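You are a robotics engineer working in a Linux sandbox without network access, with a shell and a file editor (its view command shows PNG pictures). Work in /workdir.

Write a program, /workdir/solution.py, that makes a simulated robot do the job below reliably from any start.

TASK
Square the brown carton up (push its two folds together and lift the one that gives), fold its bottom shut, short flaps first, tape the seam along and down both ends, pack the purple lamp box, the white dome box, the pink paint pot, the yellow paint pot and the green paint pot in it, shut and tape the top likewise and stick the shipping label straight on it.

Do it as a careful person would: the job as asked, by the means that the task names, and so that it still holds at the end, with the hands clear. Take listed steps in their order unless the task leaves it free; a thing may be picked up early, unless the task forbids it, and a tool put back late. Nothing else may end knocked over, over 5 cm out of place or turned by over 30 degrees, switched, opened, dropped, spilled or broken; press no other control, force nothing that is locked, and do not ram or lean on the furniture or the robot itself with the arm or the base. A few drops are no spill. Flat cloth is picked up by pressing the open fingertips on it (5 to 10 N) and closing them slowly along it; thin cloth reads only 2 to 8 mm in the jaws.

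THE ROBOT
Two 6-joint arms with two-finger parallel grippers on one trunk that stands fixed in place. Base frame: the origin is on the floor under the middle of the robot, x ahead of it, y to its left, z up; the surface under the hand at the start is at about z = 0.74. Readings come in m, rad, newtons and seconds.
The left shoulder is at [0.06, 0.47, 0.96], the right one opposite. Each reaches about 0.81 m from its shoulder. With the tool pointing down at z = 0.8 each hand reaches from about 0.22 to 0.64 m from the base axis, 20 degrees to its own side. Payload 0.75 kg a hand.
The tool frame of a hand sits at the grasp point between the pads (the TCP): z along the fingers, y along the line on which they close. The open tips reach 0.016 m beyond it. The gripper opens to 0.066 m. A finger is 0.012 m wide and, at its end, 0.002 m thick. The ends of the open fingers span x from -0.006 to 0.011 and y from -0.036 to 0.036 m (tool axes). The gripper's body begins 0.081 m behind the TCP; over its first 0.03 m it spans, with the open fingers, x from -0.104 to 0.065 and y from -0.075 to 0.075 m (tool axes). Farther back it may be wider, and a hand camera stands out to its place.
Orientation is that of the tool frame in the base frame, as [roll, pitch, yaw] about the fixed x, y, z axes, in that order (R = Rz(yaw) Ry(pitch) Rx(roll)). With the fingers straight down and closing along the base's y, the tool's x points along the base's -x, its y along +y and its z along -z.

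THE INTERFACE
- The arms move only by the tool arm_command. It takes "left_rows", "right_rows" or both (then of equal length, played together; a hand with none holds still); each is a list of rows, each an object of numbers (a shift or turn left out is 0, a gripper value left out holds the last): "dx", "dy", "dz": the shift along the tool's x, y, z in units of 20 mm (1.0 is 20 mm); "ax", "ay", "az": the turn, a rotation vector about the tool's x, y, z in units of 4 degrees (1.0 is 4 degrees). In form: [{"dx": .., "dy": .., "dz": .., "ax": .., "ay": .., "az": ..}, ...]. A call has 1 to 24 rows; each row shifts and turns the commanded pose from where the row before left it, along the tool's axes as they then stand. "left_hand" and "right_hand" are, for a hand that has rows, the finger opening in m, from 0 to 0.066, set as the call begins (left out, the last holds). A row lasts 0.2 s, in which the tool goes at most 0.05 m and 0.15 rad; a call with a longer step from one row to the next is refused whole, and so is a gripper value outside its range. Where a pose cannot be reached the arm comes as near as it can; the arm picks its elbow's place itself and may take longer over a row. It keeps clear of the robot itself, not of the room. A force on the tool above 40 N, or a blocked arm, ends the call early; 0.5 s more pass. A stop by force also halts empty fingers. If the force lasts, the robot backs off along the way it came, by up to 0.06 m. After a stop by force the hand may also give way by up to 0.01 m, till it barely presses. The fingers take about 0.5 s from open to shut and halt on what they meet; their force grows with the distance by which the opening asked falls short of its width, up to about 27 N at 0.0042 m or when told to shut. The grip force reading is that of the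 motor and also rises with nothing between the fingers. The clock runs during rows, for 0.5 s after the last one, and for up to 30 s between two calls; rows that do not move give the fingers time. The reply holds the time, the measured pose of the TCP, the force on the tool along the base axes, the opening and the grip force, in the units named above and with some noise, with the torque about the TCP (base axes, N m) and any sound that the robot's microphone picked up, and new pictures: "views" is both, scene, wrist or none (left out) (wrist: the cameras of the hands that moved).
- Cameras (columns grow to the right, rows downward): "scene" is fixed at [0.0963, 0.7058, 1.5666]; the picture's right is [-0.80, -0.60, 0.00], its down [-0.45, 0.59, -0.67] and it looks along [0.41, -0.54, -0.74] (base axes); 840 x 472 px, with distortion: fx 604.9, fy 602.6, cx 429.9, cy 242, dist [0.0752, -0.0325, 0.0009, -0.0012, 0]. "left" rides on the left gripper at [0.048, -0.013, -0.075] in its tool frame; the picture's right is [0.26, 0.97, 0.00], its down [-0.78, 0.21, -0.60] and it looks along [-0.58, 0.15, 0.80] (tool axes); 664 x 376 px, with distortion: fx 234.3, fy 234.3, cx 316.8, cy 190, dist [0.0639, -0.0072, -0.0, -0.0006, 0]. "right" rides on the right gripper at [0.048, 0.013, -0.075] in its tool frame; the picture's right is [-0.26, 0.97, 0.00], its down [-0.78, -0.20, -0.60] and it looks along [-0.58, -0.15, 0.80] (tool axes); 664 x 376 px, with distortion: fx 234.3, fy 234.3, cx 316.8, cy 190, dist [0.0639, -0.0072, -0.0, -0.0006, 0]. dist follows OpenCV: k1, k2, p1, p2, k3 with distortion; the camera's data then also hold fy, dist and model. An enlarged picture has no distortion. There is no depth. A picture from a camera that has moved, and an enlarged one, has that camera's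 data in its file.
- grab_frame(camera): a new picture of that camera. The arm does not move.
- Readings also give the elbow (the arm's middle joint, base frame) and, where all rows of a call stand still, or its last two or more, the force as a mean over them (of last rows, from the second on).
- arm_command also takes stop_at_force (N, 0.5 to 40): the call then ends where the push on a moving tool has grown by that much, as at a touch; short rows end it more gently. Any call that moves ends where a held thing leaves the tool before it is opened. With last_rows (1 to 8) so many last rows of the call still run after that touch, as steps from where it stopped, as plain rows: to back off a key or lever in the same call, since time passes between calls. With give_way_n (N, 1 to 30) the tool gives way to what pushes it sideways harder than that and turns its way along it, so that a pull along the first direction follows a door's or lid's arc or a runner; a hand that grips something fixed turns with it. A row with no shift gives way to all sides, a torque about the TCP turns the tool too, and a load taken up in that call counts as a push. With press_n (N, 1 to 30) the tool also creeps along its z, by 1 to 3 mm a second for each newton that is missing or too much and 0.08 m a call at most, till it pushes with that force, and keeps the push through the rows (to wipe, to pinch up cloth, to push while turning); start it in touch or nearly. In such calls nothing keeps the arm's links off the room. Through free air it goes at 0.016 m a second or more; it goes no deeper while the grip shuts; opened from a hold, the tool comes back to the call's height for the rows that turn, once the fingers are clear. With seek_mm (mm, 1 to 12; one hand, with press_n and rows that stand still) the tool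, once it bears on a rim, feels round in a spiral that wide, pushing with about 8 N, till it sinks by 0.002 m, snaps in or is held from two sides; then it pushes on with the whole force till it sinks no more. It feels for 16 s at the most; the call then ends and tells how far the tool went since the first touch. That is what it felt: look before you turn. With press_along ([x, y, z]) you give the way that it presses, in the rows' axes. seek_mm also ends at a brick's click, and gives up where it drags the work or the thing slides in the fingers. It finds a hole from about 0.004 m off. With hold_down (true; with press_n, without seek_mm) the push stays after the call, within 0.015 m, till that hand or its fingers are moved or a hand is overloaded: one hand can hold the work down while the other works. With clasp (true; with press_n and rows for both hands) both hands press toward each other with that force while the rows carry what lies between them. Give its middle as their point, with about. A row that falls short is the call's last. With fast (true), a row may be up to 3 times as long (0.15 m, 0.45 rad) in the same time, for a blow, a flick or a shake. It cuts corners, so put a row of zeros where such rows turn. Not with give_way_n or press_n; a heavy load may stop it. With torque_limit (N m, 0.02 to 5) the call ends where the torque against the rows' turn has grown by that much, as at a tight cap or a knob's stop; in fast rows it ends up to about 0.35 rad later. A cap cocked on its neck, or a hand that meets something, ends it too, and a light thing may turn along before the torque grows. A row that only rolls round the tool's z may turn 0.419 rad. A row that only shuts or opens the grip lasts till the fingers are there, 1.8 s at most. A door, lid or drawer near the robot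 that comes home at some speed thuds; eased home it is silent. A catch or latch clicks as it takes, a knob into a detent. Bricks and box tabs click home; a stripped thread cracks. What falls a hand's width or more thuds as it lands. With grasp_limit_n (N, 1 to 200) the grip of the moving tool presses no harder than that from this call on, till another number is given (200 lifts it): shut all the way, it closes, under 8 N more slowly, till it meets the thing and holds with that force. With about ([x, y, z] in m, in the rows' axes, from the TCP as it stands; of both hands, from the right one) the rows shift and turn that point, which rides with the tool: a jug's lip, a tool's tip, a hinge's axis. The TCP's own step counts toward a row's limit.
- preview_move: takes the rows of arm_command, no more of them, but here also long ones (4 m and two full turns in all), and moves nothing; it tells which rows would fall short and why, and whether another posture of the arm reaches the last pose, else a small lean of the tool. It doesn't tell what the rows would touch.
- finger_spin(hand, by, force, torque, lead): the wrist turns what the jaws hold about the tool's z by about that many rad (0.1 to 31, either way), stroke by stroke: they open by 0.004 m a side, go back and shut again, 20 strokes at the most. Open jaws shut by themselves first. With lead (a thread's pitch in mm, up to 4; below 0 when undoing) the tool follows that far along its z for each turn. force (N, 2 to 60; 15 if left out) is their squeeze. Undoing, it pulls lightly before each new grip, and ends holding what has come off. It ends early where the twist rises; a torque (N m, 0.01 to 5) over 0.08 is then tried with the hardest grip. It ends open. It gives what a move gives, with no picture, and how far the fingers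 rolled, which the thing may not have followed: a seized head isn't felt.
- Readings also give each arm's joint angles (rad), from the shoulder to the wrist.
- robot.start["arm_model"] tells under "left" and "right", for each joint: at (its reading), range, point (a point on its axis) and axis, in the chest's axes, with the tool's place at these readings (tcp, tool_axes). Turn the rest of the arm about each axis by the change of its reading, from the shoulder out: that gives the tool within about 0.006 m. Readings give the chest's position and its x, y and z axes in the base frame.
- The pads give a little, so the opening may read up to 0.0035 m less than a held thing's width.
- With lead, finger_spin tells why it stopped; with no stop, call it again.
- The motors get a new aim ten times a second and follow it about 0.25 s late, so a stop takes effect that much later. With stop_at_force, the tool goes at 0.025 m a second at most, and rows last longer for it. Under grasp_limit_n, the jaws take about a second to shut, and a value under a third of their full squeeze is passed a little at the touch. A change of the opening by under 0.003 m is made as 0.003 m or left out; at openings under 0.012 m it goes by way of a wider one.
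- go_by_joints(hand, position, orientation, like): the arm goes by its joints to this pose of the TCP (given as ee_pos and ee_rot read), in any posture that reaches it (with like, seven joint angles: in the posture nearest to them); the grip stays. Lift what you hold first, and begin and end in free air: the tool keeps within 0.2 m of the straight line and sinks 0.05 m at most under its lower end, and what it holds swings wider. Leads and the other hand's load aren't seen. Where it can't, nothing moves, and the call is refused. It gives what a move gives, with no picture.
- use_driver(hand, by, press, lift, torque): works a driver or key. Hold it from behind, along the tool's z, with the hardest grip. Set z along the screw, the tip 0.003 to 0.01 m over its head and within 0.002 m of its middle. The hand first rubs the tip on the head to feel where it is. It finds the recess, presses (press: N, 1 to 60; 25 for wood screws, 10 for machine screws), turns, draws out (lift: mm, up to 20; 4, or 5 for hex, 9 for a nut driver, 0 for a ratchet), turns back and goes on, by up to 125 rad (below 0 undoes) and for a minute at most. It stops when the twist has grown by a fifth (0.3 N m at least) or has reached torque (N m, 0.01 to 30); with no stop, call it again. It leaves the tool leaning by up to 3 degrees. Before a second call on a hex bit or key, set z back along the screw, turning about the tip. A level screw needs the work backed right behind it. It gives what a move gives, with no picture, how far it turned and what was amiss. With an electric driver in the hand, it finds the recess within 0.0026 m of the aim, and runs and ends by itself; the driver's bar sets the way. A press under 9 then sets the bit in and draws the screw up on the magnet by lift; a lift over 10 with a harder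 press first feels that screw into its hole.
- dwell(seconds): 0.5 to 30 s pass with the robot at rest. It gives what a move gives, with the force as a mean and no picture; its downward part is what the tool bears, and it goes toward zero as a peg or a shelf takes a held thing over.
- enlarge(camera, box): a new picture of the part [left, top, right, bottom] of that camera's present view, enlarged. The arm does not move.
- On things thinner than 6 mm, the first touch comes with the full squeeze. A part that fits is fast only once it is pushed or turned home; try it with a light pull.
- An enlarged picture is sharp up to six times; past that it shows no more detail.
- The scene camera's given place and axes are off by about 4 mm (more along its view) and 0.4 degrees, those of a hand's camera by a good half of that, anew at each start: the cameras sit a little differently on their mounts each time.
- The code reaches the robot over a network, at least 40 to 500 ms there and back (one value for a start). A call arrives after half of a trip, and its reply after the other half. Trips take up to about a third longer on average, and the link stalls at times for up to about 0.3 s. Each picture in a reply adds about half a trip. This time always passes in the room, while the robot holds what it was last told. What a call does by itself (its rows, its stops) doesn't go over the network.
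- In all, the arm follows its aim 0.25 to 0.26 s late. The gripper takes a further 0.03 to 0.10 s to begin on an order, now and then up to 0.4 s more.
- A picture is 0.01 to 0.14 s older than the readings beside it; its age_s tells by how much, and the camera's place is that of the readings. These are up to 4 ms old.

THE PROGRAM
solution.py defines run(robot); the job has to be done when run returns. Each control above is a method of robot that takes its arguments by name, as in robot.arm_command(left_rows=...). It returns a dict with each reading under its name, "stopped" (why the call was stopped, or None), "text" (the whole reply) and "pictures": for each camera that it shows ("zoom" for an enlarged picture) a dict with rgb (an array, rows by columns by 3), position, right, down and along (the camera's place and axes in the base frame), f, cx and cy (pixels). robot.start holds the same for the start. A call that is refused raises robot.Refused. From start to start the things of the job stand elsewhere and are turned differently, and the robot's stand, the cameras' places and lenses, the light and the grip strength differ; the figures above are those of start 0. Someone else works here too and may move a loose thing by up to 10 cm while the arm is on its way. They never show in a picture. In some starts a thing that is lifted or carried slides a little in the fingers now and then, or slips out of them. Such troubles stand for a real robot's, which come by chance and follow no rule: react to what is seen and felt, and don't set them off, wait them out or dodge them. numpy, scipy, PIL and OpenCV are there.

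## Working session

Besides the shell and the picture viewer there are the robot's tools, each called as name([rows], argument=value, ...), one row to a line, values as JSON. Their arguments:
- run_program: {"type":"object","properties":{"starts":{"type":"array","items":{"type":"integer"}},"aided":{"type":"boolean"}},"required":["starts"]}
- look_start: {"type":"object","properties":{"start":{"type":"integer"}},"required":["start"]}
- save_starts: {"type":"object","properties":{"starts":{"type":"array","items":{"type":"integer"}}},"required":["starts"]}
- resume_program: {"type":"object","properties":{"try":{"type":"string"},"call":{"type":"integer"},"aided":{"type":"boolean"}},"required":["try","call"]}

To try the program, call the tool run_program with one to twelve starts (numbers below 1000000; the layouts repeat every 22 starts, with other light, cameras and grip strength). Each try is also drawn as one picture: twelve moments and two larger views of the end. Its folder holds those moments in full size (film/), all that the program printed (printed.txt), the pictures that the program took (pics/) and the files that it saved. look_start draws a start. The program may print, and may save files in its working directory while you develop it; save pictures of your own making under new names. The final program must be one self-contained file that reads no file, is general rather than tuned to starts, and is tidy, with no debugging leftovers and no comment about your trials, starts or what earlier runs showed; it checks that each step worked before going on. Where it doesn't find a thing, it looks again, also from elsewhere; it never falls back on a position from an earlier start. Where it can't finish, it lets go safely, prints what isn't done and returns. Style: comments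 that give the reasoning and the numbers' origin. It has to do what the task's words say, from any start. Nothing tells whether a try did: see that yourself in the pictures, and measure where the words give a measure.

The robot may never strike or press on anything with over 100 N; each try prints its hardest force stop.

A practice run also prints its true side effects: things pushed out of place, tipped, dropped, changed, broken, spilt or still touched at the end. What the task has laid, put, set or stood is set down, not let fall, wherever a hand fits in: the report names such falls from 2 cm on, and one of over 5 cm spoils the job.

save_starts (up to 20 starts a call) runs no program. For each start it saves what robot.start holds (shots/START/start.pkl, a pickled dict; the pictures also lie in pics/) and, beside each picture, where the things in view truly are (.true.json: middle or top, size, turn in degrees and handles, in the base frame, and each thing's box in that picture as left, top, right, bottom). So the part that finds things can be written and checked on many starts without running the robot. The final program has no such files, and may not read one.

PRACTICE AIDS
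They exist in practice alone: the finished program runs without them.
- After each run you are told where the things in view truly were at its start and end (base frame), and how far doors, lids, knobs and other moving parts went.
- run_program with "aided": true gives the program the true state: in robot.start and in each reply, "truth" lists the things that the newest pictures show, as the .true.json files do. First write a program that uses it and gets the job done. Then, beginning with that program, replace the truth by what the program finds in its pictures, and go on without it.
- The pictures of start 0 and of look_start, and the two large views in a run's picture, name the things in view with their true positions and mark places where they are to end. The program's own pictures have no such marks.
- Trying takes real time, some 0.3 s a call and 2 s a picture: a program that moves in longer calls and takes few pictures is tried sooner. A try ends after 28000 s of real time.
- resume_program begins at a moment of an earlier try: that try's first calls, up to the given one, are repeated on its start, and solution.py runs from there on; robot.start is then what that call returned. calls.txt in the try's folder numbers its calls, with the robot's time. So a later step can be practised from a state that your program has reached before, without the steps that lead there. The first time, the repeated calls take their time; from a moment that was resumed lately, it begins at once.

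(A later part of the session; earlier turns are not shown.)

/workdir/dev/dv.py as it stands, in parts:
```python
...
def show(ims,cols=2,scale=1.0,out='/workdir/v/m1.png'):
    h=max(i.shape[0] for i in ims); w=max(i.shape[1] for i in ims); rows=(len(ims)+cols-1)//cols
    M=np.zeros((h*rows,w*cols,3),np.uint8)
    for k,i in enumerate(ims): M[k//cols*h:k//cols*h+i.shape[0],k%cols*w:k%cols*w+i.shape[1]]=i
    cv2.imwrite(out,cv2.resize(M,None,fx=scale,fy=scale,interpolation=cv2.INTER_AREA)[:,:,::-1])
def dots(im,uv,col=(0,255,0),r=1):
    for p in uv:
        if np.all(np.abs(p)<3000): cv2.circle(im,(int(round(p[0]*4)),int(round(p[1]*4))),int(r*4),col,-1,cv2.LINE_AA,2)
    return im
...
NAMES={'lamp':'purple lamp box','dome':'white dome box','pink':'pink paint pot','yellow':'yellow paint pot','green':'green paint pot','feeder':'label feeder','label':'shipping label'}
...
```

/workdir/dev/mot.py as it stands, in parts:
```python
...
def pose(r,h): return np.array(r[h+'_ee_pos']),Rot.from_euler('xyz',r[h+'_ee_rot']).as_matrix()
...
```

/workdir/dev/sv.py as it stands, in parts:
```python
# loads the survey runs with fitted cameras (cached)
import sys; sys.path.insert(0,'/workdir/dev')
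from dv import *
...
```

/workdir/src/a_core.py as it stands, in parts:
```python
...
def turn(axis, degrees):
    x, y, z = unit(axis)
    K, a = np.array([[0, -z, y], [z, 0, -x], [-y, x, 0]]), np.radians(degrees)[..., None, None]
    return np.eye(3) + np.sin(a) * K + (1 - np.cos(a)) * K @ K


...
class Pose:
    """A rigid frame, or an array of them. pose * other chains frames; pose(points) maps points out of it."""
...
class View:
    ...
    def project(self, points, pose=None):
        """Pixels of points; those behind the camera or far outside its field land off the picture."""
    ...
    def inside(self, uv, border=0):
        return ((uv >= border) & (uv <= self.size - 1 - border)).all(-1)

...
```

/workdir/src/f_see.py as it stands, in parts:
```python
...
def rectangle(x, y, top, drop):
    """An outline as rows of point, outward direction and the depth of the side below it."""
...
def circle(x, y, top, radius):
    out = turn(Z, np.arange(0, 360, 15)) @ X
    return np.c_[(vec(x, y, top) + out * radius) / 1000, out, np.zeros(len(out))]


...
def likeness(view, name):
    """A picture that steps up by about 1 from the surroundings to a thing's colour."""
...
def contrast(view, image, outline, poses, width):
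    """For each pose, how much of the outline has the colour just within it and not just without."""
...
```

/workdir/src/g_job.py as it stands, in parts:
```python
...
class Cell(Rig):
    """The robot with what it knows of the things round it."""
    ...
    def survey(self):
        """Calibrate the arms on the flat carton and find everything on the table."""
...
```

```bash
cd /workdir && cat $(ls -d runs/* | tail -1)/log.txt | cut -c1-220
```

```text
ties [6, 4, 5, 6, 9] 0.7639931929058339 [0.72 0.72 0.61 0.59 0.66 0.57 0.81 0.71 0.7  0.82 0.68 0.56 0.76]
ties 0.2490292765624122 [ 0.0053 -0.0019 -0.0029 -0.008   0.0099 -0.0459  0.0002 -0.0004 -0.0009 -0.0008 -0.0003 -0.0036 -0.0005  0.      0.0004 -0.0142 -0.0021  0.0009  0.0431  0.0163  0.0367  0.0007 -0.0002  0.0009
 -0.0009 -0.0014 -0.0012  0.0013  0.0016  0.0016  0.0005  0.0013 -0.     -0.0018  0.0002  0.003  -0.0033  0.0061 -0.0263]
SAVED cal after call 25 /workdir/runs/066_start8
98.54504537582397 {'left': array([-1.2, -0.8,  2.3,  0. ,  1.4,  0. ]), 'right': array([ 0.2, -0.3,  1.8,  0. ,  1.4,  0. ])}
carton [-1.4  0.4  2. ]
lamp (array([ 0.323, -0.293,  0.756]), array([-1.5, -1.5,  0. ]), np.float64(0.0))
dome (array([ 0.454, -0.518,  0.76 ]), array([-1.8, -0.8,  0. ]), np.float64(89.9))
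pink (array([0.428, 0.337, 0.76 ]), array([-0.5, -0.8,  0. ]), np.float64(9.1))
yellow (array([0.477, 0.419, 0.76 ]), array([-1.6, -1.2,  0. ]), np.float64(8.8))
green (array([0.34 , 0.268, 0.76 ]), array([-0.2, -0.5,  0. ]), np.float64(1.7))
label (array([0.544, 0.237, 0.815]), array([-1. , -0.8,  0. ]), np.float64(0.0))
gun (array([ 0.533, -0.34 ,  0.769]), array([-3.5,  0.7,  0. ]), np.float64(0.8))
feeder (array([0.544, 0.237, 0.815]), None, None)
notice (array([ 0.735, -0.02 ,  0.74 ]), None, None)
```

run_program(starts=[10,11,12,13,14,15,16,17,18,19], aided=true)

```text
start 10: the program ran to its end; ended at 70 s after 26 calls; force stops 0; side effects: none; picture: runs/067_start10/film.png
truly, at the start (base frame, m): brown carton middle [0.48, 0.035, 0.742], turned -90.0 degrees; purple lamp box middle [0.365, -0.36, 0.756], turned -86.0 degrees; brown carton inside top [0.435, 0.035, 0.828], turned -90.0 degrees; white dome box middle [0.378, -0.571, 0.76], turned 178.0 degrees; pink paint pot middle [0.357, 0.311, 0.76], turned 0.0 degrees; yellow paint pot middle [0.469, 0.304, 0.76], turned 65.0 degrees; green paint pot middle [0.479, 0.437, 0.76], turned 76.0 degrees; shipping label middle [0.555, 0.29, 0.815], turned -90.0 degrees; brown carton back bottom flap middle [0.386, -0.135, 0.752], turned to 0.0 degrees (shut 90.0, open 0.0); brown carton right bottom flap middle [0.39, -0.17, 0.745], turned to -0.0 degrees (shut 90.0, open 0.0); brown carton front bottom flap middle [0.386, 0.035, 0.742], turned to 0.0 degrees (shut 90.0, open 0.0); brown carton back wall middle [0.48, -0.135, 0.752], turned to 178.0 degrees (shut 90.0, open 0.0); brown carton left bottom flap middle [0.39, 0.07, 0.749], turned to 0.0 degrees (shut 90.0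, open 0.0); brown carton right wall middle [0.48, -0.17, 0.745], turned to 2.0 degrees (shut 90.0, open 0.0); brown carton left wall middle [0.48, 0.07, 0.749], turned to 2.0 degrees (shut 90.0, open 0.0); brown carton back top flap middle [0.574, -0.135, 0.752], turned to 0.0 degrees (shut 90.0, open 0.0)
truly, at the end (base frame, m): purple lamp box middle [0.365, -0.36, 0.756], turned -86.0 degrees; brown carton inside top [0.435, 0.035, 0.828], turned -90.0 degrees; white dome box middle [0.378, -0.571, 0.76], turned 178.0 degrees; pink paint pot middle [0.357, 0.311, 0.76], turned 0.0 degrees; yellow paint pot middle [0.469, 0.304, 0.76], turned 65.0 degrees; green paint pot middle [0.479, 0.437, 0.76], turned 76.0 degrees; shipping label middle [0.555, 0.29, 0.815], turned -90.0 degrees; label feeder middle [0.581, 0.29, 0.777], turned -90.0 degrees
truly, parts that move: brown carton back bottom flap turns from 90 (shut) to 0 (open) degrees: 0 at the start, 0 to 0 on the way, 0 at the end; brown carton right bottom flap turns from 90 (shut) to 0 (open) degrees: -0 at the start, -0 to -0 on the way, -0 at the end; brown carton front bottom flap turns from 90 (shut) to 0 (open) degrees: 0 at the start, 0 to 0 on the way, 0 at the end; brown carton back wall turns from 90 (shut) to 0 (open) degrees: 178 at the start, 178 to 178 on the way, 178 at the end; brown carton left bottom flap turns from 90 (shut) to 0 (open) degrees: 0 at the start, 0 to 0 on the way, 0 at the end; brown carton right wall turns from 90 (shut) to 0 (open) degrees: 2 at the start, 2 to 2 on the way, 2 at the end; brown carton left wall turns from 90 (shut) to 0 (open) degrees: 2 at the start, 2 to 2 on the way, 2 at the end; brown carton back top flap turns from 90 (shut) to 0 (open) degrees: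 0 at the start, 0 to 0 on the way, 0 at the end

start 11: the program ran to its end; ended at 74 s after 25 calls; force stops 0; side effects: none; picture: runs/067_start11/film.png
truly, at the start (base frame, m): brown carton middle [0.48, 0.085, 0.742], turned -90.0 degrees; purple lamp box middle [0.445, -0.481, 0.756], turned 147.0 degrees; brown carton inside top [0.435, 0.085, 0.828], turned -90.0 degrees; white dome box middle [0.313, -0.424, 0.76], turned 169.0 degrees; pink paint pot middle [0.404, 0.252, 0.76], turned 4.0 degrees; yellow paint pot middle [0.43, 0.347, 0.76], turned -136.0 degrees; green paint pot middle [0.457, 0.494, 0.76], turned -67.0 degrees; shipping label middle [0.555, 0.34, 0.815], turned -90.0 degrees; brown carton back bottom flap middle [0.386, -0.085, 0.752], turned to 0.0 degrees (shut 90.0, open 0.0); brown carton left bottom flap middle [0.39, 0.12, 0.749], turned to 0.0 degrees (shut 90.0, open 0.0); label feeder middle [0.581, 0.34, 0.777], turned -90.0 degrees; brown carton right bottom flap middle [0.39, -0.12, 0.745], turned to -0.0 degrees (shut 90.0, open 0.0); brown carton left wall middle [0.48, 0.12, 0.749], turned to 2.0 degrees (shut 90.0, open 0.0); brown carton front bottom flap middle [0.386, 0.085, 0.742], turned to 0.0 degrees (shut 90.0, open 0.0); brown carton back wall middle [0.48, -0.085, 0.752], turned to 178.0 degrees (shut 90.0, open 0.0); brown carton right wall middle [0.48, -0.12, 0.745], turned to 2.0 degrees (shut 90.0, open 0.0)
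truly, at the end (base frame, m): purple lamp box middle [0.445, -0.481, 0.756], turned 147.0 degrees; brown carton inside top [0.435, 0.085, 0.828], turned -90.0 degrees; white dome box middle [0.313, -0.424, 0.76], turned 169.0 degrees; pink paint pot middle [0.404, 0.252, 0.76], turned 4.0 degrees; yellow paint pot middle [0.43, 0.347, 0.76], turned -136.0 degrees; green paint pot middle [0.457, 0.494, 0.76], turned -67.0 degrees; shipping label middle [0.555, 0.34, 0.815], turned -90.0 degrees; label feeder middle [0.581, 0.34, 0.777], turned -90.0 degrees; brown carton left bottom flap middle [0.39, 0.12, 0.749], turned to 0.0 degrees (shut 90.0, open 0.0)
truly, parts that move: brown carton back bottom flap turns from 90 (shut) to 0 (open) degrees: 0 at the start, 0 to 0 on the way, 0 at the end; brown carton left bottom flap turns from 90 (shut) to 0 (open) degrees: 0 at the start, 0 to 0 on the way, 0 at the end; brown carton right bottom flap turns from 90 (shut) to 0 (open) degrees: -0 at the start, -0 to -0 on the way, -0 at the end; brown carton left wall turns from 90 (shut) to 0 (open) degrees: 2 at the start, 2 to 2 on the way, 2 at the end; brown carton front bottom flap turns from 90 (shut) to 0 (open) degrees: 0 at the start, 0 to 0 on the way, 0 at the end; brown carton back wall turns from 90 (shut) to 0 (open) degrees: 178 at the start, 178 to 178 on the way, 178 at the end; brown carton right wall turns from 90 (shut) to 0 (open) degrees: 2 at the start, 2 to 2 on the way, 2 at the end; brown carton left top flap turns from 90 (shut) to 0 (open) degrees: 0 at the start, 0 to 0 on the way, 0 at the end

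start 12: the program ran to its end; ended at 67 s after 25 calls; force stops 0; side effects: none; picture: runs/067_start12/film.png
truly, at the start (base frame, m): brown carton middle [0.405, -0.042, 0.742], turned -70.0 degrees; purple lamp box middle [0.317, -0.389, 0.756], turned -79.0 degrees; brown carton inside top [0.363, -0.057, 0.828], turned -70.0 degrees; white dome box middle [0.32, -0.551, 0.76], turned 140.0 degrees; pink paint pot middle [0.36, 0.164, 0.76], turned -6.0 degrees; yellow paint pot middle [0.49, 0.251, 0.76], turned -144.0 degrees; green paint pot middle [0.397, 0.368, 0.76], turned 7.0 degrees; shipping label middle [0.609, 0.191, 0.815], turned -82.0 degrees; brown carton back bottom flap middle [0.376, -0.234, 0.752], turned to 0.0 degrees (shut 90.0, open 0.0); brown carton back wall middle [0.464, -0.201, 0.752], turned to 178.0 degrees (shut 90.0, open 0.0); brown carton back top flap middle [0.552, -0.169, 0.752], turned to 0.0 degrees (shut 90.0, open 0.0); brown carton front bottom flap middle [0.317, -0.074, 0.742], turned to 0.0 degrees (shut 90.0, open 0.0); brown carton left wall middle [0.393, -0.009, 0.749], turned to 2.0 degrees (shut 90.0, open 0.0); brown carton left bottom flap middle [0.309, -0.04, 0.749], turned to 0.0 degrees (shut 90.0, open 0.0); brown carton left top flap middle [0.477, 0.022, 0.749], turned to 0.0 degrees (shut 90.0, open 0.0); brown carton front top flap middle [0.493, -0.01, 0.742], turned to 0.0 degrees (shut 90.0, open 0.0)
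truly, at the end (base frame, m): brown carton middle [0.405, -0.042, 0.742], turned -70.0 degrees; purple lamp box middle [0.317, -0.389, 0.756], turned -79.0 degrees; brown carton inside top [0.363, -0.057, 0.828], turned -70.0 degrees; white dome box middle [0.32, -0.551, 0.76], turned 140.0 degrees; pink paint pot middle [0.36, 0.164, 0.76], turned -6.0 degrees; yellow paint pot middle [0.49, 0.251, 0.76], turned -144.0 degrees; green paint pot middle [0.397, 0.368, 0.76], turned 7.0 degrees; shipping label middle [0.609, 0.191, 0.815], turned -82.0 degrees; brown carton back bottom flap middle [0.376, -0.234, 0.752], turned to 0.0 degrees (shut 90.0, open 0.0); red tape gun middle [0.589, -0.444, 0.769], turned 12.0 degrees; brown carton back wall middle [0.464, -0.201, 0.752], turned to 178.0 degrees (shut 90.0, open 0.0)
truly, parts that move: brown carton back bottom flap turns from 90 (shut) to 0 (open) degrees: 0 at the start, 0 to 0 on the way, 0 at the end; brown carton back wall turns from 90 (shut) to 0 (open) degrees: 178 at the start, 178 to 178 on the way, 178 at the end; brown carton back top flap turns from 90 (shut) to 0 (open) degrees: 0 at the start, 0 to 0 on the way, 0 at the end; brown carton front bottom flap turns from 90 (shut) to 0 (open) degrees: 0 at the start, 0 to 0 on the way, 0 at the end; brown carton left wall turns from 90 (shut) to 0 (open) degrees: 2 at the start, 2 to 2 on the way, 2 at the end; brown carton left bottom flap turns from 90 (shut) to 0 (open) degrees: 0 at the start, 0 to 0 on the way, 0 at the end; brown carton left top flap turns from 90 (shut) to 0 (open) degrees: 0 at the start, 0 to 0 on the way, 0 at the end; brown carton front top flap turns from 90 (shut) to 0 (open) degrees: 0 at the start, 0 to 0 on the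 way, 0 at the end

start 13: the program ran to its end; ended at 73 s after 25 calls; force stops 0; side effects: none; picture: runs/067_start13/film.png
truly, at the start (base frame, m): brown carton middle [0.43, 0.085, 0.742], turned -90.0 degrees; purple lamp box middle [0.315, -0.31, 0.756], turned -86.0 degrees; brown carton inside top [0.385, 0.085, 0.828], turned -90.0 degrees; white dome box middle [0.277, -0.445, 0.76], turned 58.0 degrees; pink paint pot middle [0.288, 0.419, 0.76], turned -83.0 degrees; yellow paint pot middle [0.449, 0.47, 0.76], turned 35.0 degrees; green paint pot middle [0.413, 0.392, 0.76], turned -105.0 degrees; shipping label middle [0.505, 0.34, 0.815], turned -90.0 degrees; brown carton back bottom flap middle [0.336, -0.085, 0.752], turned to 0.0 degrees (shut 90.0, open 0.0); brown carton back wall middle [0.43, -0.085, 0.752], turned to 178.0 degrees (shut 90.0, open 0.0); brown carton front bottom flap middle [0.336, 0.085, 0.742], turned to 0.0 degrees (shut 90.0, open 0.0); brown carton left bottom flap middle [0.34, 0.12, 0.749], turned to 0.0 degrees (shut 90.0, open 0.0); brown carton back top flap middle [0.524, -0.085, 0.752], turned to 0.0 degrees (shut 90.0, open 0.0); label feeder middle [0.531, 0.34, 0.777], turned -90.0 degrees; brown carton left wall middle [0.43, 0.12, 0.749], turned to 2.0 degrees (shut 90.0, open 0.0); brown carton front top flap middle [0.524, 0.085, 0.742], turned to 0.0 degrees (shut 90.0, open 0.0)
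truly, at the end (base frame, m): brown carton middle [0.43, 0.085, 0.742], turned -90.0 degrees; purple lamp box middle [0.315, -0.31, 0.756], turned -86.0 degrees; brown carton inside top [0.385, 0.085, 0.828], turned -90.0 degrees; white dome box middle [0.277, -0.445, 0.76], turned 58.0 degrees; pink paint pot middle [0.288, 0.419, 0.76], turned -83.0 degrees; yellow paint pot middle [0.449, 0.47, 0.76], turned 35.0 degrees; green paint pot middle [0.413, 0.392, 0.76], turned -105.0 degrees; shipping label middle [0.505, 0.34, 0.815], turned -90.0 degrees; red tape gun middle [0.509, -0.336, 0.769], turned 10.0 degrees
truly, parts that move: brown carton back bottom flap turns from 90 (shut) to 0 (open) degrees: 0 at the start, 0 to 0 on the way, 0 at the end; brown carton back wall turns from 90 (shut) to 0 (open) degrees: 178 at the start, 178 to 178 on the way, 178 at the end; brown carton front bottom flap turns from 90 (shut) to 0 (open) degrees: 0 at the start, 0 to 0 on the way, 0 at the end; brown carton left bottom flap turns from 90 (shut) to 0 (open) degrees: 0 at the start, 0 to 0 on the way, 0 at the end; brown carton back top flap turns from 90 (shut) to 0 (open) degrees: 0 at the start, 0 to 0 on the way, 0 at the end; brown carton left wall turns from 90 (shut) to 0 (open) degrees: 2 at the start, 2 to 2 on the way, 2 at the end; brown carton front top flap turns from 90 (shut) to 0 (open) degrees: 0 at the start, 0 to 0 on the way, 0 at the end; brown carton left top flap turns from 90 (shut) to 0 (open) degrees: 0 at the start, 0 to 0 on the way, 0 at the end

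start 14: the program ran to its end; ended at 63 s after 25 calls; force stops 0; side effects: none; picture: runs/067_start14/film.png
truly, at the start (base frame, m): brown carton middle [0.461, -0.016, 0.742], turned -74.0 degrees; purple lamp box middle [0.374, -0.372, 0.756], turned 80.0 degrees; brown carton inside top [0.419, -0.029, 0.828], turned -74.0 degrees; white dome box middle [0.411, -0.52, 0.76], turned -127.0 degrees; pink paint pot middle [0.545, 0.371, 0.76], turned 33.0 degrees; yellow paint pot middle [0.477, 0.191, 0.76], turned -132.0 degrees; green paint pot middle [0.487, 0.466, 0.76], turned 47.0 degrees; shipping label middle [0.595, 0.208, 0.815], turned -90.0 degrees; brown carton left bottom flap middle [0.365, -0.007, 0.749], turned to 0.0 degrees (shut 90.0, open 0.0); brown carton left wall middle [0.451, 0.018, 0.749], turned to 2.0 degrees (shut 90.0, open 0.0); brown carton front bottom flap middle [0.371, -0.042, 0.742], turned to 0.0 degrees (shut 90.0, open 0.0); brown carton back bottom flap middle [0.419, -0.205, 0.752], turned to 0.0 degrees (shut 90.0, open 0.0); brown carton left top flap middle [0.538, 0.043, 0.749], turned to 0.0 degrees (shut 90.0, open 0.0); brown carton front top flap middle [0.551, 0.01, 0.742], turned to 0.0 degrees (shut 90.0, open 0.0); label feeder middle [0.621, 0.208, 0.777], turned -90.0 degrees; brown carton back wall middle [0.509, -0.179, 0.752], turned to 178.0 degrees (shut 90.0, open 0.0)
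truly, at the end (base frame, m): purple lamp box middle [0.374, -0.372, 0.756], turned 80.0 degrees; brown carton inside top [0.419, -0.029, 0.828], turned -74.0 degrees; white dome box middle [0.411, -0.52, 0.76], turned -127.0 degrees; pink paint pot middle [0.545, 0.371, 0.76], turned 33.0 degrees; yellow paint pot middle [0.477, 0.191, 0.76], turned -132.0 degrees; green paint pot middle [0.487, 0.466, 0.76], turned 47.0 degrees; shipping label middle [0.595, 0.208, 0.815], turned -90.0 degrees; brown carton right bottom flap middle [0.432, -0.238, 0.745], turned to -0.0 degrees (shut 90.0, open 0.0); brown carton back bottom flap middle [0.419, -0.205, 0.752], turned to 0.0 degrees (shut 90.0, open 0.0)
truly, parts that move: brown carton left bottom flap turns from 90 (shut) to 0 (open) degrees: 0 at the start, 0 to 0 on the way, 0 at the end; brown carton left wall turns from 90 (shut) to 0 (open) degrees: 2 at the start, 2 to 2 on the way, 2 at the end; brown carton front bottom flap turns from 90 (shut) to 0 (open) degrees: 0 at the start, 0 to 0 on the way, 0 at the end; brown carton back bottom flap turns from 90 (shut) to 0 (open) degrees: 0 at the start, 0 to 0 on the way, 0 at the end; brown carton left top flap turns from 90 (shut) to 0 (open) degrees: 0 at the start, 0 to 0 on the way, 0 at the end; brown carton front top flap turns from 90 (shut) to 0 (open) degrees: 0 at the start, 0 to 0 on the way, 0 at the end; brown carton back wall turns from 90 (shut) to 0 (open) degrees: 178 at the start, 178 to 178 on the way, 178 at the end; brown carton right bottom flap turns from 90 (shut) to 0 (open) degrees: -0 at the start, -0 to -0 on the way, -0 at the end

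start 15: the program ran to its end; ended at 68 s after 25 calls; force stops 0; side effects: none; picture: runs/067_start15/film.png
truly, at the start (base frame, m): brown carton middle [0.523, -0.007, 0.742], turned -90.0 degrees; purple lamp box middle [0.33, -0.253, 0.756], turned 129.0 degrees; brown carton inside top [0.479, -0.007, 0.828], turned -90.0 degrees; white dome box middle [0.437, -0.534, 0.76], turned 147.0 degrees; pink paint pot middle [0.336, 0.166, 0.76], turned 17.0 degrees; yellow paint pot middle [0.334, 0.072, 0.76], turned -81.0 degrees; green paint pot middle [0.543, 0.453, 0.76], turned -154.0 degrees; shipping label middle [0.434, 0.295, 0.815], turned -64.0 degrees; brown carton back bottom flap middle [0.431, -0.178, 0.752], turned to 0.0 degrees (shut 90.0, open 0.0); brown carton front bottom flap middle [0.429, -0.008, 0.742], turned to 0.0 degrees (shut 90.0, open 0.0); brown carton left bottom flap middle [0.433, 0.027, 0.749], turned to 0.0 degrees (shut 90.0, open 0.0); label feeder middle [0.457, 0.306, 0.777], turned -64.0 degrees; brown carton back wall middle [0.525, -0.177, 0.752], turned to 178.0 degrees (shut 90.0, open 0.0); brown carton left wall middle [0.523, 0.028, 0.749], turned to 2.0 degrees (shut 90.0, open 0.0)
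truly, at the end (base frame, m): brown carton middle [0.523, -0.007, 0.742], turned -90.0 degrees; purple lamp box middle [0.33, -0.253, 0.756], turned 129.0 degrees; brown carton inside top [0.479, -0.007, 0.828], turned -90.0 degrees; white dome box middle [0.437, -0.534, 0.76], turned 147.0 degrees; pink paint pot middle [0.336, 0.166, 0.76], turned 17.0 degrees; yellow paint pot middle [0.334, 0.072, 0.76], turned -81.0 degrees; green paint pot middle [0.543, 0.453, 0.76], turned -154.0 degrees; shipping label middle [0.434, 0.295, 0.815], turned -64.0 degrees; brown carton right bottom flap middle [0.435, -0.213, 0.745], turned to -0.0 degrees (shut 90.0, open 0.0); brown carton back bottom flap middle [0.431, -0.178, 0.752], turned to 0.0 degrees (shut 90.0, open 0.0); brown carton right wall middle [0.525, -0.212, 0.745], turned to 2.0 degrees (shut 90.0, open 0.0); brown carton back wall middle [0.525, -0.177, 0.752], turned to 178.0 degrees (shut 90.0, open 0.0); red tape gun middle [0.636, -0.348, 0.769], turned -12.0 degrees
truly, parts that move: brown carton back bottom flap turns from 90 (shut) to 0 (open) degrees: 0 at the start, 0 to 0 on the way, 0 at the end; brown carton front bottom flap turns from 90 (shut) to 0 (open) degrees: 0 at the start, 0 to 0 on the way, 0 at the end; brown carton left bottom flap turns from 90 (shut) to 0 (open) degrees: 0 at the start, 0 to 0 on the way, 0 at the end; brown carton back wall turns from 90 (shut) to 0 (open) degrees: 178 at the start, 178 to 178 on the way, 178 at the end; brown carton left wall turns from 90 (shut) to 0 (open) degrees: 2 at the start, 2 to 2 on the way, 2 at the end; brown carton left top flap turns from 90 (shut) to 0 (open) degrees: 0 at the start, 0 to 0 on the way, 0 at the end; brown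 carton front top flap turns from 90 (shut) to 0 (open) degrees: 0 at the start, 0 to 0 on the way, 0 at the end; brown carton right top flap turns from 90 (shut) to 0 (open) degrees: -0 at the start, -0 to -0 on the way, -0 at the end

start 16: the program ran to its end; ended at 62 s after 25 calls; force stops 0; side effects: none; picture: runs/067_start16/film.png
truly, at the start (base frame, m): brown carton middle [0.4, 0.094, 0.742], turned -82.0 degrees; purple lamp box middle [0.35, -0.272, 0.756], turned -84.0 degrees; brown carton inside top [0.356, 0.088, 0.828], turned -82.0 degrees; white dome box middle [0.366, -0.396, 0.76], turned 116.0 degrees; pink paint pot middle [0.57, 0.545, 0.76], turned -175.0 degrees; yellow paint pot middle [0.428, 0.547, 0.76], turned -60.0 degrees; green paint pot middle [0.374, 0.341, 0.76], turned -52.0 degrees; shipping label middle [0.553, 0.357, 0.815], turned -89.0 degrees; brown carton back bottom flap middle [0.331, -0.087, 0.752], turned to 0.0 degrees (shut 90.0, open 0.0); brown carton back wall middle [0.424, -0.074, 0.752], turned to 178.0 degrees (shut 90.0, open 0.0); brown carton front bottom flap middle [0.307, 0.081, 0.742], turned to 0.0 degrees (shut 90.0, open 0.0); brown carton back top flap middle [0.517, -0.061, 0.752], turned to 0.0 degrees (shut 90.0, open 0.0); brown carton left bottom flap middle [0.306, 0.116, 0.749], turned to 0.0 degrees (shut 90.0, open 0.0); brown carton left wall middle [0.395, 0.129, 0.749], turned to 2.0 degrees (shut 90.0, open 0.0); label feeder middle [0.579, 0.358, 0.777], turned -89.0 degrees; brown carton front top flap middle [0.493, 0.107, 0.742], turned to 0.0 degrees (shut 90.0, open 0.0)
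truly, at the end (base frame, m): brown carton middle [0.4, 0.094, 0.742], turned -82.0 degrees; purple lamp box middle [0.35, -0.272, 0.756], turned -84.0 degrees; brown carton inside top [0.356, 0.088, 0.828], turned -82.0 degrees; white dome box middle [0.366, -0.396, 0.76], turned 116.0 degrees; pink paint pot middle [0.57, 0.545, 0.76], turned -175.0 degrees; yellow paint pot middle [0.428, 0.547, 0.76], turned -60.0 degrees; green paint pot middle [0.374, 0.341, 0.76], turned -52.0 degrees; shipping label middle [0.553, 0.357, 0.815], turned -89.0 degrees; red tape gun middle [0.577, -0.239, 0.769], turned 17.0 degrees
truly, parts that move: brown carton back bottom flap turns from 90 (shut) to 0 (open) degrees: 0 at the start, 0 to 0 on the way, 0 at the end; brown carton back wall turns from 90 (shut) to 0 (open) degrees: 178 at the start, 178 to 178 on the way, 178 at the end; brown carton front bottom flap turns from 90 (shut) to 0 (open) degrees: 0 at the start, 0 to 0 on the way, 0 at the end; brown carton back top flap turns from 90 (shut) to 0 (open) degrees: 0 at the start, 0 to 0 on the way, 0 at the end; brown carton left bottom flap turns from 90 (shut) to 0 (open) degrees: 0 at the start, 0 to 0 on the way, 0 at the end; brown carton left wall turns from 90 (shut) to 0 (open) degrees: 2 at the start, 2 to 2 on the way, 2 at the end; brown carton front top flap turns from 90 (shut) to 0 (open) degrees: 0 at the start, 0 to 0 on the way, 0 at the end; brown carton left top flap turns from 90 (shut) to 0 (open) degrees: 0 at the start, 0 to 0 on the way, 0 at the end

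start 17: the program ran to its end; ended at 71 s after 25 calls; force stops 0; side effects: none; picture: runs/067_start17/film.png
truly, at the start (base frame, m): brown carton middle [0.439, 0.075, 0.742], turned -111.0 degrees; purple lamp box middle [0.327, -0.261, 0.756], turned -95.0 degrees; brown carton inside top [0.397, 0.09, 0.828], turned -111.0 degrees; white dome box middle [0.372, -0.456, 0.76], turned 96.0 degrees; pink paint pot middle [0.448, 0.557, 0.76], turned -124.0 degrees; yellow paint pot middle [0.342, 0.406, 0.76], turned -32.0 degrees; green paint pot middle [0.36, 0.492, 0.76], turned 174.0 degrees; shipping label middle [0.597, 0.321, 0.815], turned -71.0 degrees; label feeder middle [0.621, 0.329, 0.777], turned -71.0 degrees; brown carton left bottom flap middle [0.367, 0.139, 0.749], turned to 0.0 degrees (shut 90.0, open 0.0); brown carton left wall middle [0.452, 0.108, 0.749], turned to 2.0 degrees (shut 90.0, open 0.0); brown carton front bottom flap middle [0.351, 0.108, 0.742], turned to 0.0 degrees (shut 90.0, open 0.0); red tape gun middle [0.549, -0.311, 0.769], turned 7.0 degrees; brown carton left top flap middle [0.536, 0.076, 0.749], turned to 0.0 degrees (shut 90.0, open 0.0); brown carton front top flap middle [0.527, 0.042, 0.742], turned to 0.0 degrees (shut 90.0, open 0.0)
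truly, at the end (base frame, m): purple lamp box middle [0.327, -0.261, 0.756], turned -95.0 degrees; brown carton inside top [0.397, 0.09, 0.828], turned -111.0 degrees; white dome box middle [0.372, -0.456, 0.76], turned 96.0 degrees; pink paint pot middle [0.448, 0.557, 0.76], turned -124.0 degrees; yellow paint pot middle [0.342, 0.406, 0.76], turned -32.0 degrees; green paint pot middle [0.36, 0.492, 0.76], turned 174.0 degrees; shipping label middle [0.597, 0.321, 0.815], turned -71.0 degrees; label feeder middle [0.621, 0.329, 0.777], turned -71.0 degrees; brown carton left bottom flap middle [0.367, 0.139, 0.749], turned to 0.0 degrees (shut 90.0, open 0.0)
truly, parts that move: brown carton left bottom flap turns from 90 (shut) to 0 (open) degrees: 0 at the start, 0 to 0 on the way, 0 at the end; brown carton left wall turns from 90 (shut) to 0 (open) degrees: 2 at the start, 2 to 2 on the way, 2 at the end; brown carton front bottom flap turns from 90 (shut) to 0 (open) degrees: 0 at the start, 0 to 0 on the way, 0 at the end; brown carton left top flap turns from 90 (shut) to 0 (open) degrees: 0 at the start, 0 to 0 on the way, 0 at the end; brown carton front top flap turns from 90 (shut) to 0 (open) degrees: 0 at the start, 0 to 0 on the way, 0 at the end; brown carton back bottom flap turns from 90 (shut) to 0 (open) degrees: 0 at the start, 0 to 0 on the way, 0 at the end; brown carton right bottom flap turns from 90 (shut) to 0 (open) degrees: -0 at the start, -0 to -0 on the way, -0 at the end; brown carton back wall turns from 90 (shut) to 0 (open) degrees: 178 at the start, 178 to 178 on the way, 178 at the end

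start 18: the program ran to its end; ended at 65 s after 25 calls; force stops 0; side effects: none; picture: runs/067_start18/film.png
truly, at the start (base frame, m): purple lamp box middle [0.353, -0.523, 0.756], turned -151.0 degrees; brown carton inside top [0.435, 0.085, 0.828], turned -90.0 degrees; white dome box middle [0.455, -0.469, 0.76], turned 180.0 degrees; pink paint pot middle [0.386, 0.47, 0.76], turned -117.0 degrees; yellow paint pot middle [0.399, 0.282, 0.76], turned -148.0 degrees; green paint pot middle [0.432, 0.381, 0.76], turned 167.0 degrees; shipping label middle [0.555, 0.34, 0.815], turned -90.0 degrees; brown carton back bottom flap middle [0.386, -0.085, 0.752], turned to 0.0 degrees (shut 90.0, open 0.0); brown carton left bottom flap middle [0.39, 0.12, 0.749], turned to 0.0 degrees (shut 90.0, open 0.0); brown carton right bottom flap middle [0.39, -0.12, 0.745], turned to -0.0 degrees (shut 90.0, open 0.0); brown carton front bottom flap middle [0.386, 0.085, 0.742], turned to 0.0 degrees (shut 90.0, open 0.0); brown carton left wall middle [0.48, 0.12, 0.749], turned to 2.0 degrees (shut 90.0, open 0.0); brown carton back wall middle [0.48, -0.085, 0.752], turned to 178.0 degrees (shut 90.0, open 0.0); brown carton right wall middle [0.48, -0.12, 0.745], turned to 2.0 degrees (shut 90.0, open 0.0); brown carton left top flap middle [0.57, 0.12, 0.749], turned to 0.0 degrees (shut 90.0, open 0.0); brown carton back top flap middle [0.574, -0.085, 0.752], turned to 0.0 degrees (shut 90.0, open 0.0)
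truly, at the end (base frame, m): purple lamp box middle [0.353, -0.523, 0.756], turned -151.0 degrees; brown carton inside top [0.435, 0.085, 0.828], turned -90.0 degrees; white dome box middle [0.455, -0.469, 0.76], turned 180.0 degrees; pink paint pot middle [0.386, 0.47, 0.76], turned -117.0 degrees; yellow paint pot middle [0.399, 0.282, 0.76], turned -148.0 degrees; green paint pot middle [0.432, 0.381, 0.76], turned 167.0 degrees; shipping label middle [0.555, 0.34, 0.815], turned -90.0 degrees; label feeder middle [0.581, 0.34, 0.777], turned -90.0 degrees; brown carton left bottom flap middle [0.39, 0.12, 0.749], turned to 0.0 degrees (shut 90.0, open 0.0)
truly, parts that move: brown carton back bottom flap turns from 90 (shut) to 0 (open) degrees: 0 at the start, 0 to 0 on the way, 0 at the end; brown carton left bottom flap turns from 90 (shut) to 0 (open) degrees: 0 at the start, 0 to 0 on the way, 0 at the end; brown carton right bottom flap turns from 90 (shut) to 0 (open) degrees: -0 at the start, -0 to -0 on the way, -0 at the end; brown carton front bottom flap turns from 90 (shut) to 0 (open) degrees: 0 at the start, 0 to 0 on the way, 0 at the end; brown carton left wall turns from 90 (shut) to 0 (open) degrees: 2 at the start, 2 to 2 on the way, 2 at the end; brown carton back wall turns from 90 (shut) to 0 (open) degrees: 178 at the start, 178 to 178 on the way, 178 at the end; brown carton right wall turns from 90 (shut) to 0 (open) degrees: 2 at the start, 2 to 2 on the way, 2 at the end; brown carton left top flap turns from 90 (shut) to 0 (open) degrees: 0 at the start, 0 to 0 on the way, 0 at the end

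start 19: the program ran to its end; ended at 68 s after 25 calls; force stops 0; side effects: none; picture: runs/067_start19/film.png
truly, at the start (base frame, m): brown carton middle [0.419, 0.106, 0.742], turned -77.0 degrees; purple lamp box middle [0.353, -0.327, 0.756], turned -85.0 degrees; brown carton inside top [0.376, 0.096, 0.828], turned -77.0 degrees; white dome box middle [0.414, -0.51, 0.76], turned 133.0 degrees; pink paint pot middle [0.455, 0.301, 0.76], turned 157.0 degrees; yellow paint pot middle [0.491, 0.603, 0.76], turned -31.0 degrees; green paint pot middle [0.41, 0.397, 0.76], turned 140.0 degrees; shipping label middle [0.582, 0.36, 0.815], turned -70.0 degrees; brown carton back bottom flap middle [0.365, -0.081, 0.752], turned to 0.0 degrees (shut 90.0, open 0.0); brown carton back wall middle [0.457, -0.06, 0.752], turned to 178.0 degrees (shut 90.0, open 0.0); brown carton front bottom flap middle [0.328, 0.085, 0.742], turned to 0.0 degrees (shut 90.0, open 0.0); brown carton left bottom flap middle [0.324, 0.12, 0.749], turned to 0.0 degrees (shut 90.0, open 0.0); brown carton left wall middle [0.412, 0.14, 0.749], turned to 2.0 degrees (shut 90.0, open 0.0); brown carton left top flap middle [0.499, 0.16, 0.749], turned to 0.0 degrees (shut 90.0, open 0.0); brown carton back top flap middle [0.549, -0.039, 0.752], turned to 0.0 degrees (shut 90.0, open 0.0); label feeder middle [0.606, 0.369, 0.777], turned -70.0 degrees
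truly, at the end (base frame, m): brown carton middle [0.419, 0.106, 0.742], turned -77.0 degrees; purple lamp box middle [0.353, -0.327, 0.756], turned -85.0 degrees; brown carton inside top [0.376, 0.096, 0.828], turned -77.0 degrees; white dome box middle [0.414, -0.51, 0.76], turned 133.0 degrees; pink paint pot middle [0.455, 0.301, 0.76], turned 157.0 degrees; yellow paint pot middle [0.491, 0.603, 0.76], turned -31.0 degrees; green paint pot middle [0.41, 0.397, 0.76], turned 140.0 degrees; shipping label middle [0.582, 0.36, 0.815], turned -70.0 degrees; red tape gun middle [0.552, -0.311, 0.769], turned 4.0 degrees
truly, parts that move: brown carton back bottom flap turns from 90 (shut) to 0 (open) degrees: 0 at the start, 0 to 0 on the way, 0 at the end; brown carton back wall turns from 90 (shut) to 0 (open) degrees: 178 at the start, 178 to 178 on the way, 178 at the end; brown carton front bottom flap turns from 90 (shut) to 0 (open) degrees: 0 at the start, 0 to 0 on the way, 0 at the end; brown carton left bottom flap turns from 90 (shut) to 0 (open) degrees: 0 at the start, 0 to 0 on the way, 0 at the end; brown carton left wall turns from 90 (shut) to 0 (open) degrees: 2 at the start, 2 to 2 on the way, 2 at the end; brown carton left top flap turns from 90 (shut) to 0 (open) degrees: 0 at the start, 0 to 0 on the way, 0 at the end; brown carton back top flap turns from 90 (shut) to 0 (open) degrees: 0 at the start, 0 to 0 on the way, 0 at the end; brown carton front top flap turns from 90 (shut) to 0 (open) degrees: 0 at the start, 0 to 0 on the way, 0 at the end
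```

```bash
cd /workdir; for s in 10 11 12 13 14 15 16 17 18 19; do L=runs/067_start$s/log.txt; echo "== $s $(head -1 $L | cut -c1-110)"; grep -A12 Traceback $L | tail -3; grep -E '^(carton|lamp|dome|pink|yellow|green|label|gun|notice)' $L | sed 's/array//g; s/np.float64//; s/  */ /g' | awk -F'[][]' '{printf "%s[%s] ", substr($1,1,2), ($1~/^(no|ca)/?$2:$4)} /^gun/{printf "(%s) ",$2} END{print ""}'; done
```

```text
== 10 ties [2, 2, 4, 7, 6] 0.8798468843223622 [0.86 0.79 0.61 0.91 0.73 0.6  0.81 0.83 0.7  0.87 0.67 0.67 0.87]
ca[ 0.2 -1.9 2. ] la[-0.3, 0.7, 0. ] do[-2.7, 0.9, 0. ] pi[ 2.5, -1.2, 0. ] ye[ 2.3, -2.1, 0. ] gr[ 3.7, -2.2, 0. ] la[ 2.1, -2.6, 0. ] gu[-4.7, -2.3, 0. ] ( 0.554, -0.388, 0.769) no[ 0.765, -0.06 , 0.74 ] 
== 11 ties [4, 4, 5, 3, 7] 0.6032441853395489 [0.84 0.78 0.67 0.93 0.6  0.6  0.85 0.82 0.71 0.79 0.65 0.68 0.85]
ca[ 1.4 -0.4 2. ] la[0.5, 2. , 0. ] do[1. , 2.1, 0. ] pi[ 3.3, -1.1, 0. ] ye[ 2.7, -0.4, 0. ] gr[ 3.1, -0.7, 0. ] la[ 2.3, -0.9, 0. ] gu[-2.6, -0.9, 0. ] ( 0.556, -0.337, 0.769) no[ 0.765, -0.02 , 0.74 ] 
== 12 ties [5, 3, 3, 4, 8] 0.6411154327207295 [0.72 0.73 0.91 0.84 0.69 0.66 0.79 0.79 0.72 0.71 0.65 0.59 0.71]
ca[-2.6 4.2 2. ] la[-2.2, 3.7, 0. ] do[-1.2, 3.9, 0. ] pi[-2.6, 2. , 0. ] ye[-2.9, 2. , 0. ] gr[-2.7, 2.3, 0. ] la[-3.5, 1.6, 0. ] gu[-5.2, 10.8, 0. ] ( 0.584, -0.433, 0.769) no[ 0.66, -0.12, 0.74] 
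== 13 ties [3, 3, 5, 4, 7] 0.7413148274341208 [0.87 0.76 0.71 0.79 0.68 0.59 0.9  0.71 0.62 0.86 0.67 0.63 0.8 ]
ca[-5.8 -0.8 2. ] la[-4. , -1.9, 0. ] do[-4.4, -1.8, 0. ] pi[-5.2, -1.9, 0. ] ye[-5.9, -2. , 0. ] gr[-5. , -1.7, 0. ] la[-5.4, -1.9, 0. ] gu[-8.1, 4.8, 0. ] ( 0.501, -0.331, 0.769) no[ 0.71, -0.02, 0.74] 
== 14 ties [2, 5, 4, 7, 5] 0.4234348084849328 [0.85 0.75 0.69 0.69 0.73 0.69 0.86 0.72 0.64 0.8  0.68 0.6  0.73]
ca[-1.2 -0.5 2. ] la[-1.2, 0.6, 0. ] do[-1.9, 1. , 0. ] pi[-0.6, -1.7, 0. ] ye[-1. , -1.2, 0. ] gr[-1.1, -1.6, 0. ] la[-0.7, -1.5, 0. ] gu[-4.3, -0.9, 0. ] ( 0.631, -0.385, 0.769) no[ 0.785, -0.02 , 0.74 ] 
== 15 ties [5, 5, 3, 7, 5] 0.7682429762872912 [0.82 0.73 0.69 0.91 0.76 0.54 0.85 0.84 0.61 0.68 0.66 0.55 0.88]
ca[-0.8 1.2 2. ] la[-1.2, 3.5, 0. ] do[0.4, 0.3, 0. ] pi[-0.3, -0.8, 0. ] ye[ 0.1, -0.4, 0. ] gr[-1.4, -0.9, 0. ] la[-0.9, -0.9, 0. ] gu[-2.7, 4.2, 0. ] ( 0.633, -0.344, 0.769) no[0.735, 0.08 , 0.74 ] 
== 16 ties [2, 2, 4, 3, 7] 1.2866459028578698 [0.56 0.65 0.62 0.51 0.56 0.43 0.82 0.72 0.67 0.69 0.67 0.57 0.73]
ca[2.7 3.4 2. ] la[3.4, 3.5, 0. ] do[1.2, 3.1, 0. ] pi[ 0.7, -0.6, 0. ] ye[ 2.2, -0.4, 0. ] gr[2.9, 1.5, 0. ] la[0.5, 0.6, 0. ] gu[-2.3, 9.3, 0. ] ( 0.575, -0.23 , 0.769) no[0.72, 0.14, 0.74] 
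== 17 ties [2, 4, 6, 5, 8] 0.38341052127955716 [0.72 0.71 0.73 0.82 0.56 0.64 0.69 0.73 0.61 0.74 0.62 0.62 0.83]
ca[-0.7 2. 2. ] la[1.5, 2.8, 0. ] do[2.6, 3.5, 0. ] pi[-1.6, 2.1, 0. ] ye[-1.4, 1.8, 0. ] gr[-1.7, 1.6, 0. ] la[-1.7, 3.1, 0. ] gu[-1.1, 3.2, 0. ] ( 0.548, -0.308, 0.769) no[0.73, 0.06, 0.74] 
== 18 ties [4, 5, 5, 8, 7] 0.5979952997953635 [0.69 0.69 0.71 0.89 0.59 0.56 0.88 0.79 0.65 0.83 0.64 0.6  0.83]
ca[-6.2 2.5 2. ] la[-3.2, 2.9, 0. ] do[-2.3, 4.4, 0. ] pi[-7.5, 2.2, 0. ] ye[-6.5, 2.5, 0. ] gr[-7.9, 2.5, 0. ] la[-7.5, 2.9, 0. ] gu[-6.2, 2.7, 0. ] ( 0.553, -0.333, 0.769) no[ 0.76, -0. , 0.74] 
== 19 ties [5, 3, 5, 8, 7] 0.6434256422995013 [0.72 0.69 0.72 0.72 0.65 0.56 0.88 0.8  0.74 0.96 0.68 0.67 0.95]
ca[-5.4 -1.1 2. ] la[-5.9, -2.1, 0. ] do[-8.3, -1.8, 0. ] pi[-4.7, -2.2, 0. ] ye[-3.7, -4.3, 0. ] gr[-4.2, -2.6, 0. ] la[-5.4, -3.5, 0. ] gu[-10.1, 5.7, 0. ] ( 0.542, -0.305, 0.769) no[0.77, 0.1 , 0.74] 
```

```bash
cd /workdir
cat > /tmp/a.py <<'EOF'
import sys; sys.path.insert(0,'/workdir/dev')
from dv import *
from scipy.optimize import minimize
D=[]
for f in glob.glob('runs/06[67]_start*/views2.pkl'):
    V,T=pickle.load(open(f,'rb')); st=pickle.load(open(f.replace('views2','cal'),'rb'))
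    sh=np.mean([st['things'][k].p-T[NAMES[k]]['centre'] for k in('lamp','dome')],0); t=T['red tape gun']; G=Pose(t['centre']+sh,turn(Z,t['yaw']))
    for v in V:
        if v.inside(v.project(G(OUTLINES['gun'][:,:3])),3).all():
            im=likeness(v,'gun'); px=np.linalg.norm(G.p-v.pose.p)/v.focal[0]
            if px<0.0022 and contrast(v,im,OUTLINES['gun'],G[None],0.005)[0]>0.7: D.append((v,im,G,px,f))
print(len(D),t)
def sc(o,w): return -np.mean([contrast(v,im,o,G[None],max(w,px))[0] for v,im,G,px,f in D])
r=vec(37,9,29,36)
for w in(0.004,0.002): r=minimize(lambda x:sc(circle(*x),w),r,method='Nelder-Mead',options=dict(initial_simplex=np.r_[[r],r+np.eye(4)*2],xatol=.1)).x; print('hub',r,sc(circle(*r),w))
hub=r; r=vec(-153,-22,-29,-6,18,40); R=lambda x:rectangle(x[:2],x[2:4],x[4],x[5])
for w in(0.004,0.002): r=minimize(lambda x:sc(R(x),w),r,method='Nelder-Mead',options=dict(initial_simplex=np.r_[[r],r+np.eye(6)*2],xatol=.1)).x; print('handle',r,sc(R(r),w))
ims=[]
for v,im,G,px,f in D[::len(D)//8][:8]:
    a=v.rgb.copy(); o=np.r_[circle(*hub),R(r)]; uv=v.project(G(o[:,:3])); dots(a,uv,r=.7); c=uv.mean(0).astype(int); h=int(0.17/px); a=cv2.copyMakeBorder(a,400,400,400,400,0)
    ims.append(cv2.resize(a[c[1]+400-h:c[1]+400+h,c[0]+400-h:c[0]+400+h],(370,370)))
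show(ims,4)
EOF
python3 /tmp/a.py
```

```text
20 {'name': 'red tape gun', 'centre': [0.577, -0.239, 0.769], 'size': [0.307, 0.125, 0.058], 'yaw': 17.0, 'tilt': 0, 'foot_top_z': [0.74, 0.798], 'handles': [[0.493, -0.283, 0.769]], 'n': 25}
hub [34.5475  9.2813 26.197  34.9844] -0.8994959
hub [35.2456  9.3679 25.9086 35.6359] -0.7534854
handle [-151.5001  -23.9924  -28.4716   -6.7242   16.3126   43.1132] -0.90354264
handle [-153.0047  -23.5074  -28.4581   -5.8904   15.6113   55.3286] -0.84560776
```

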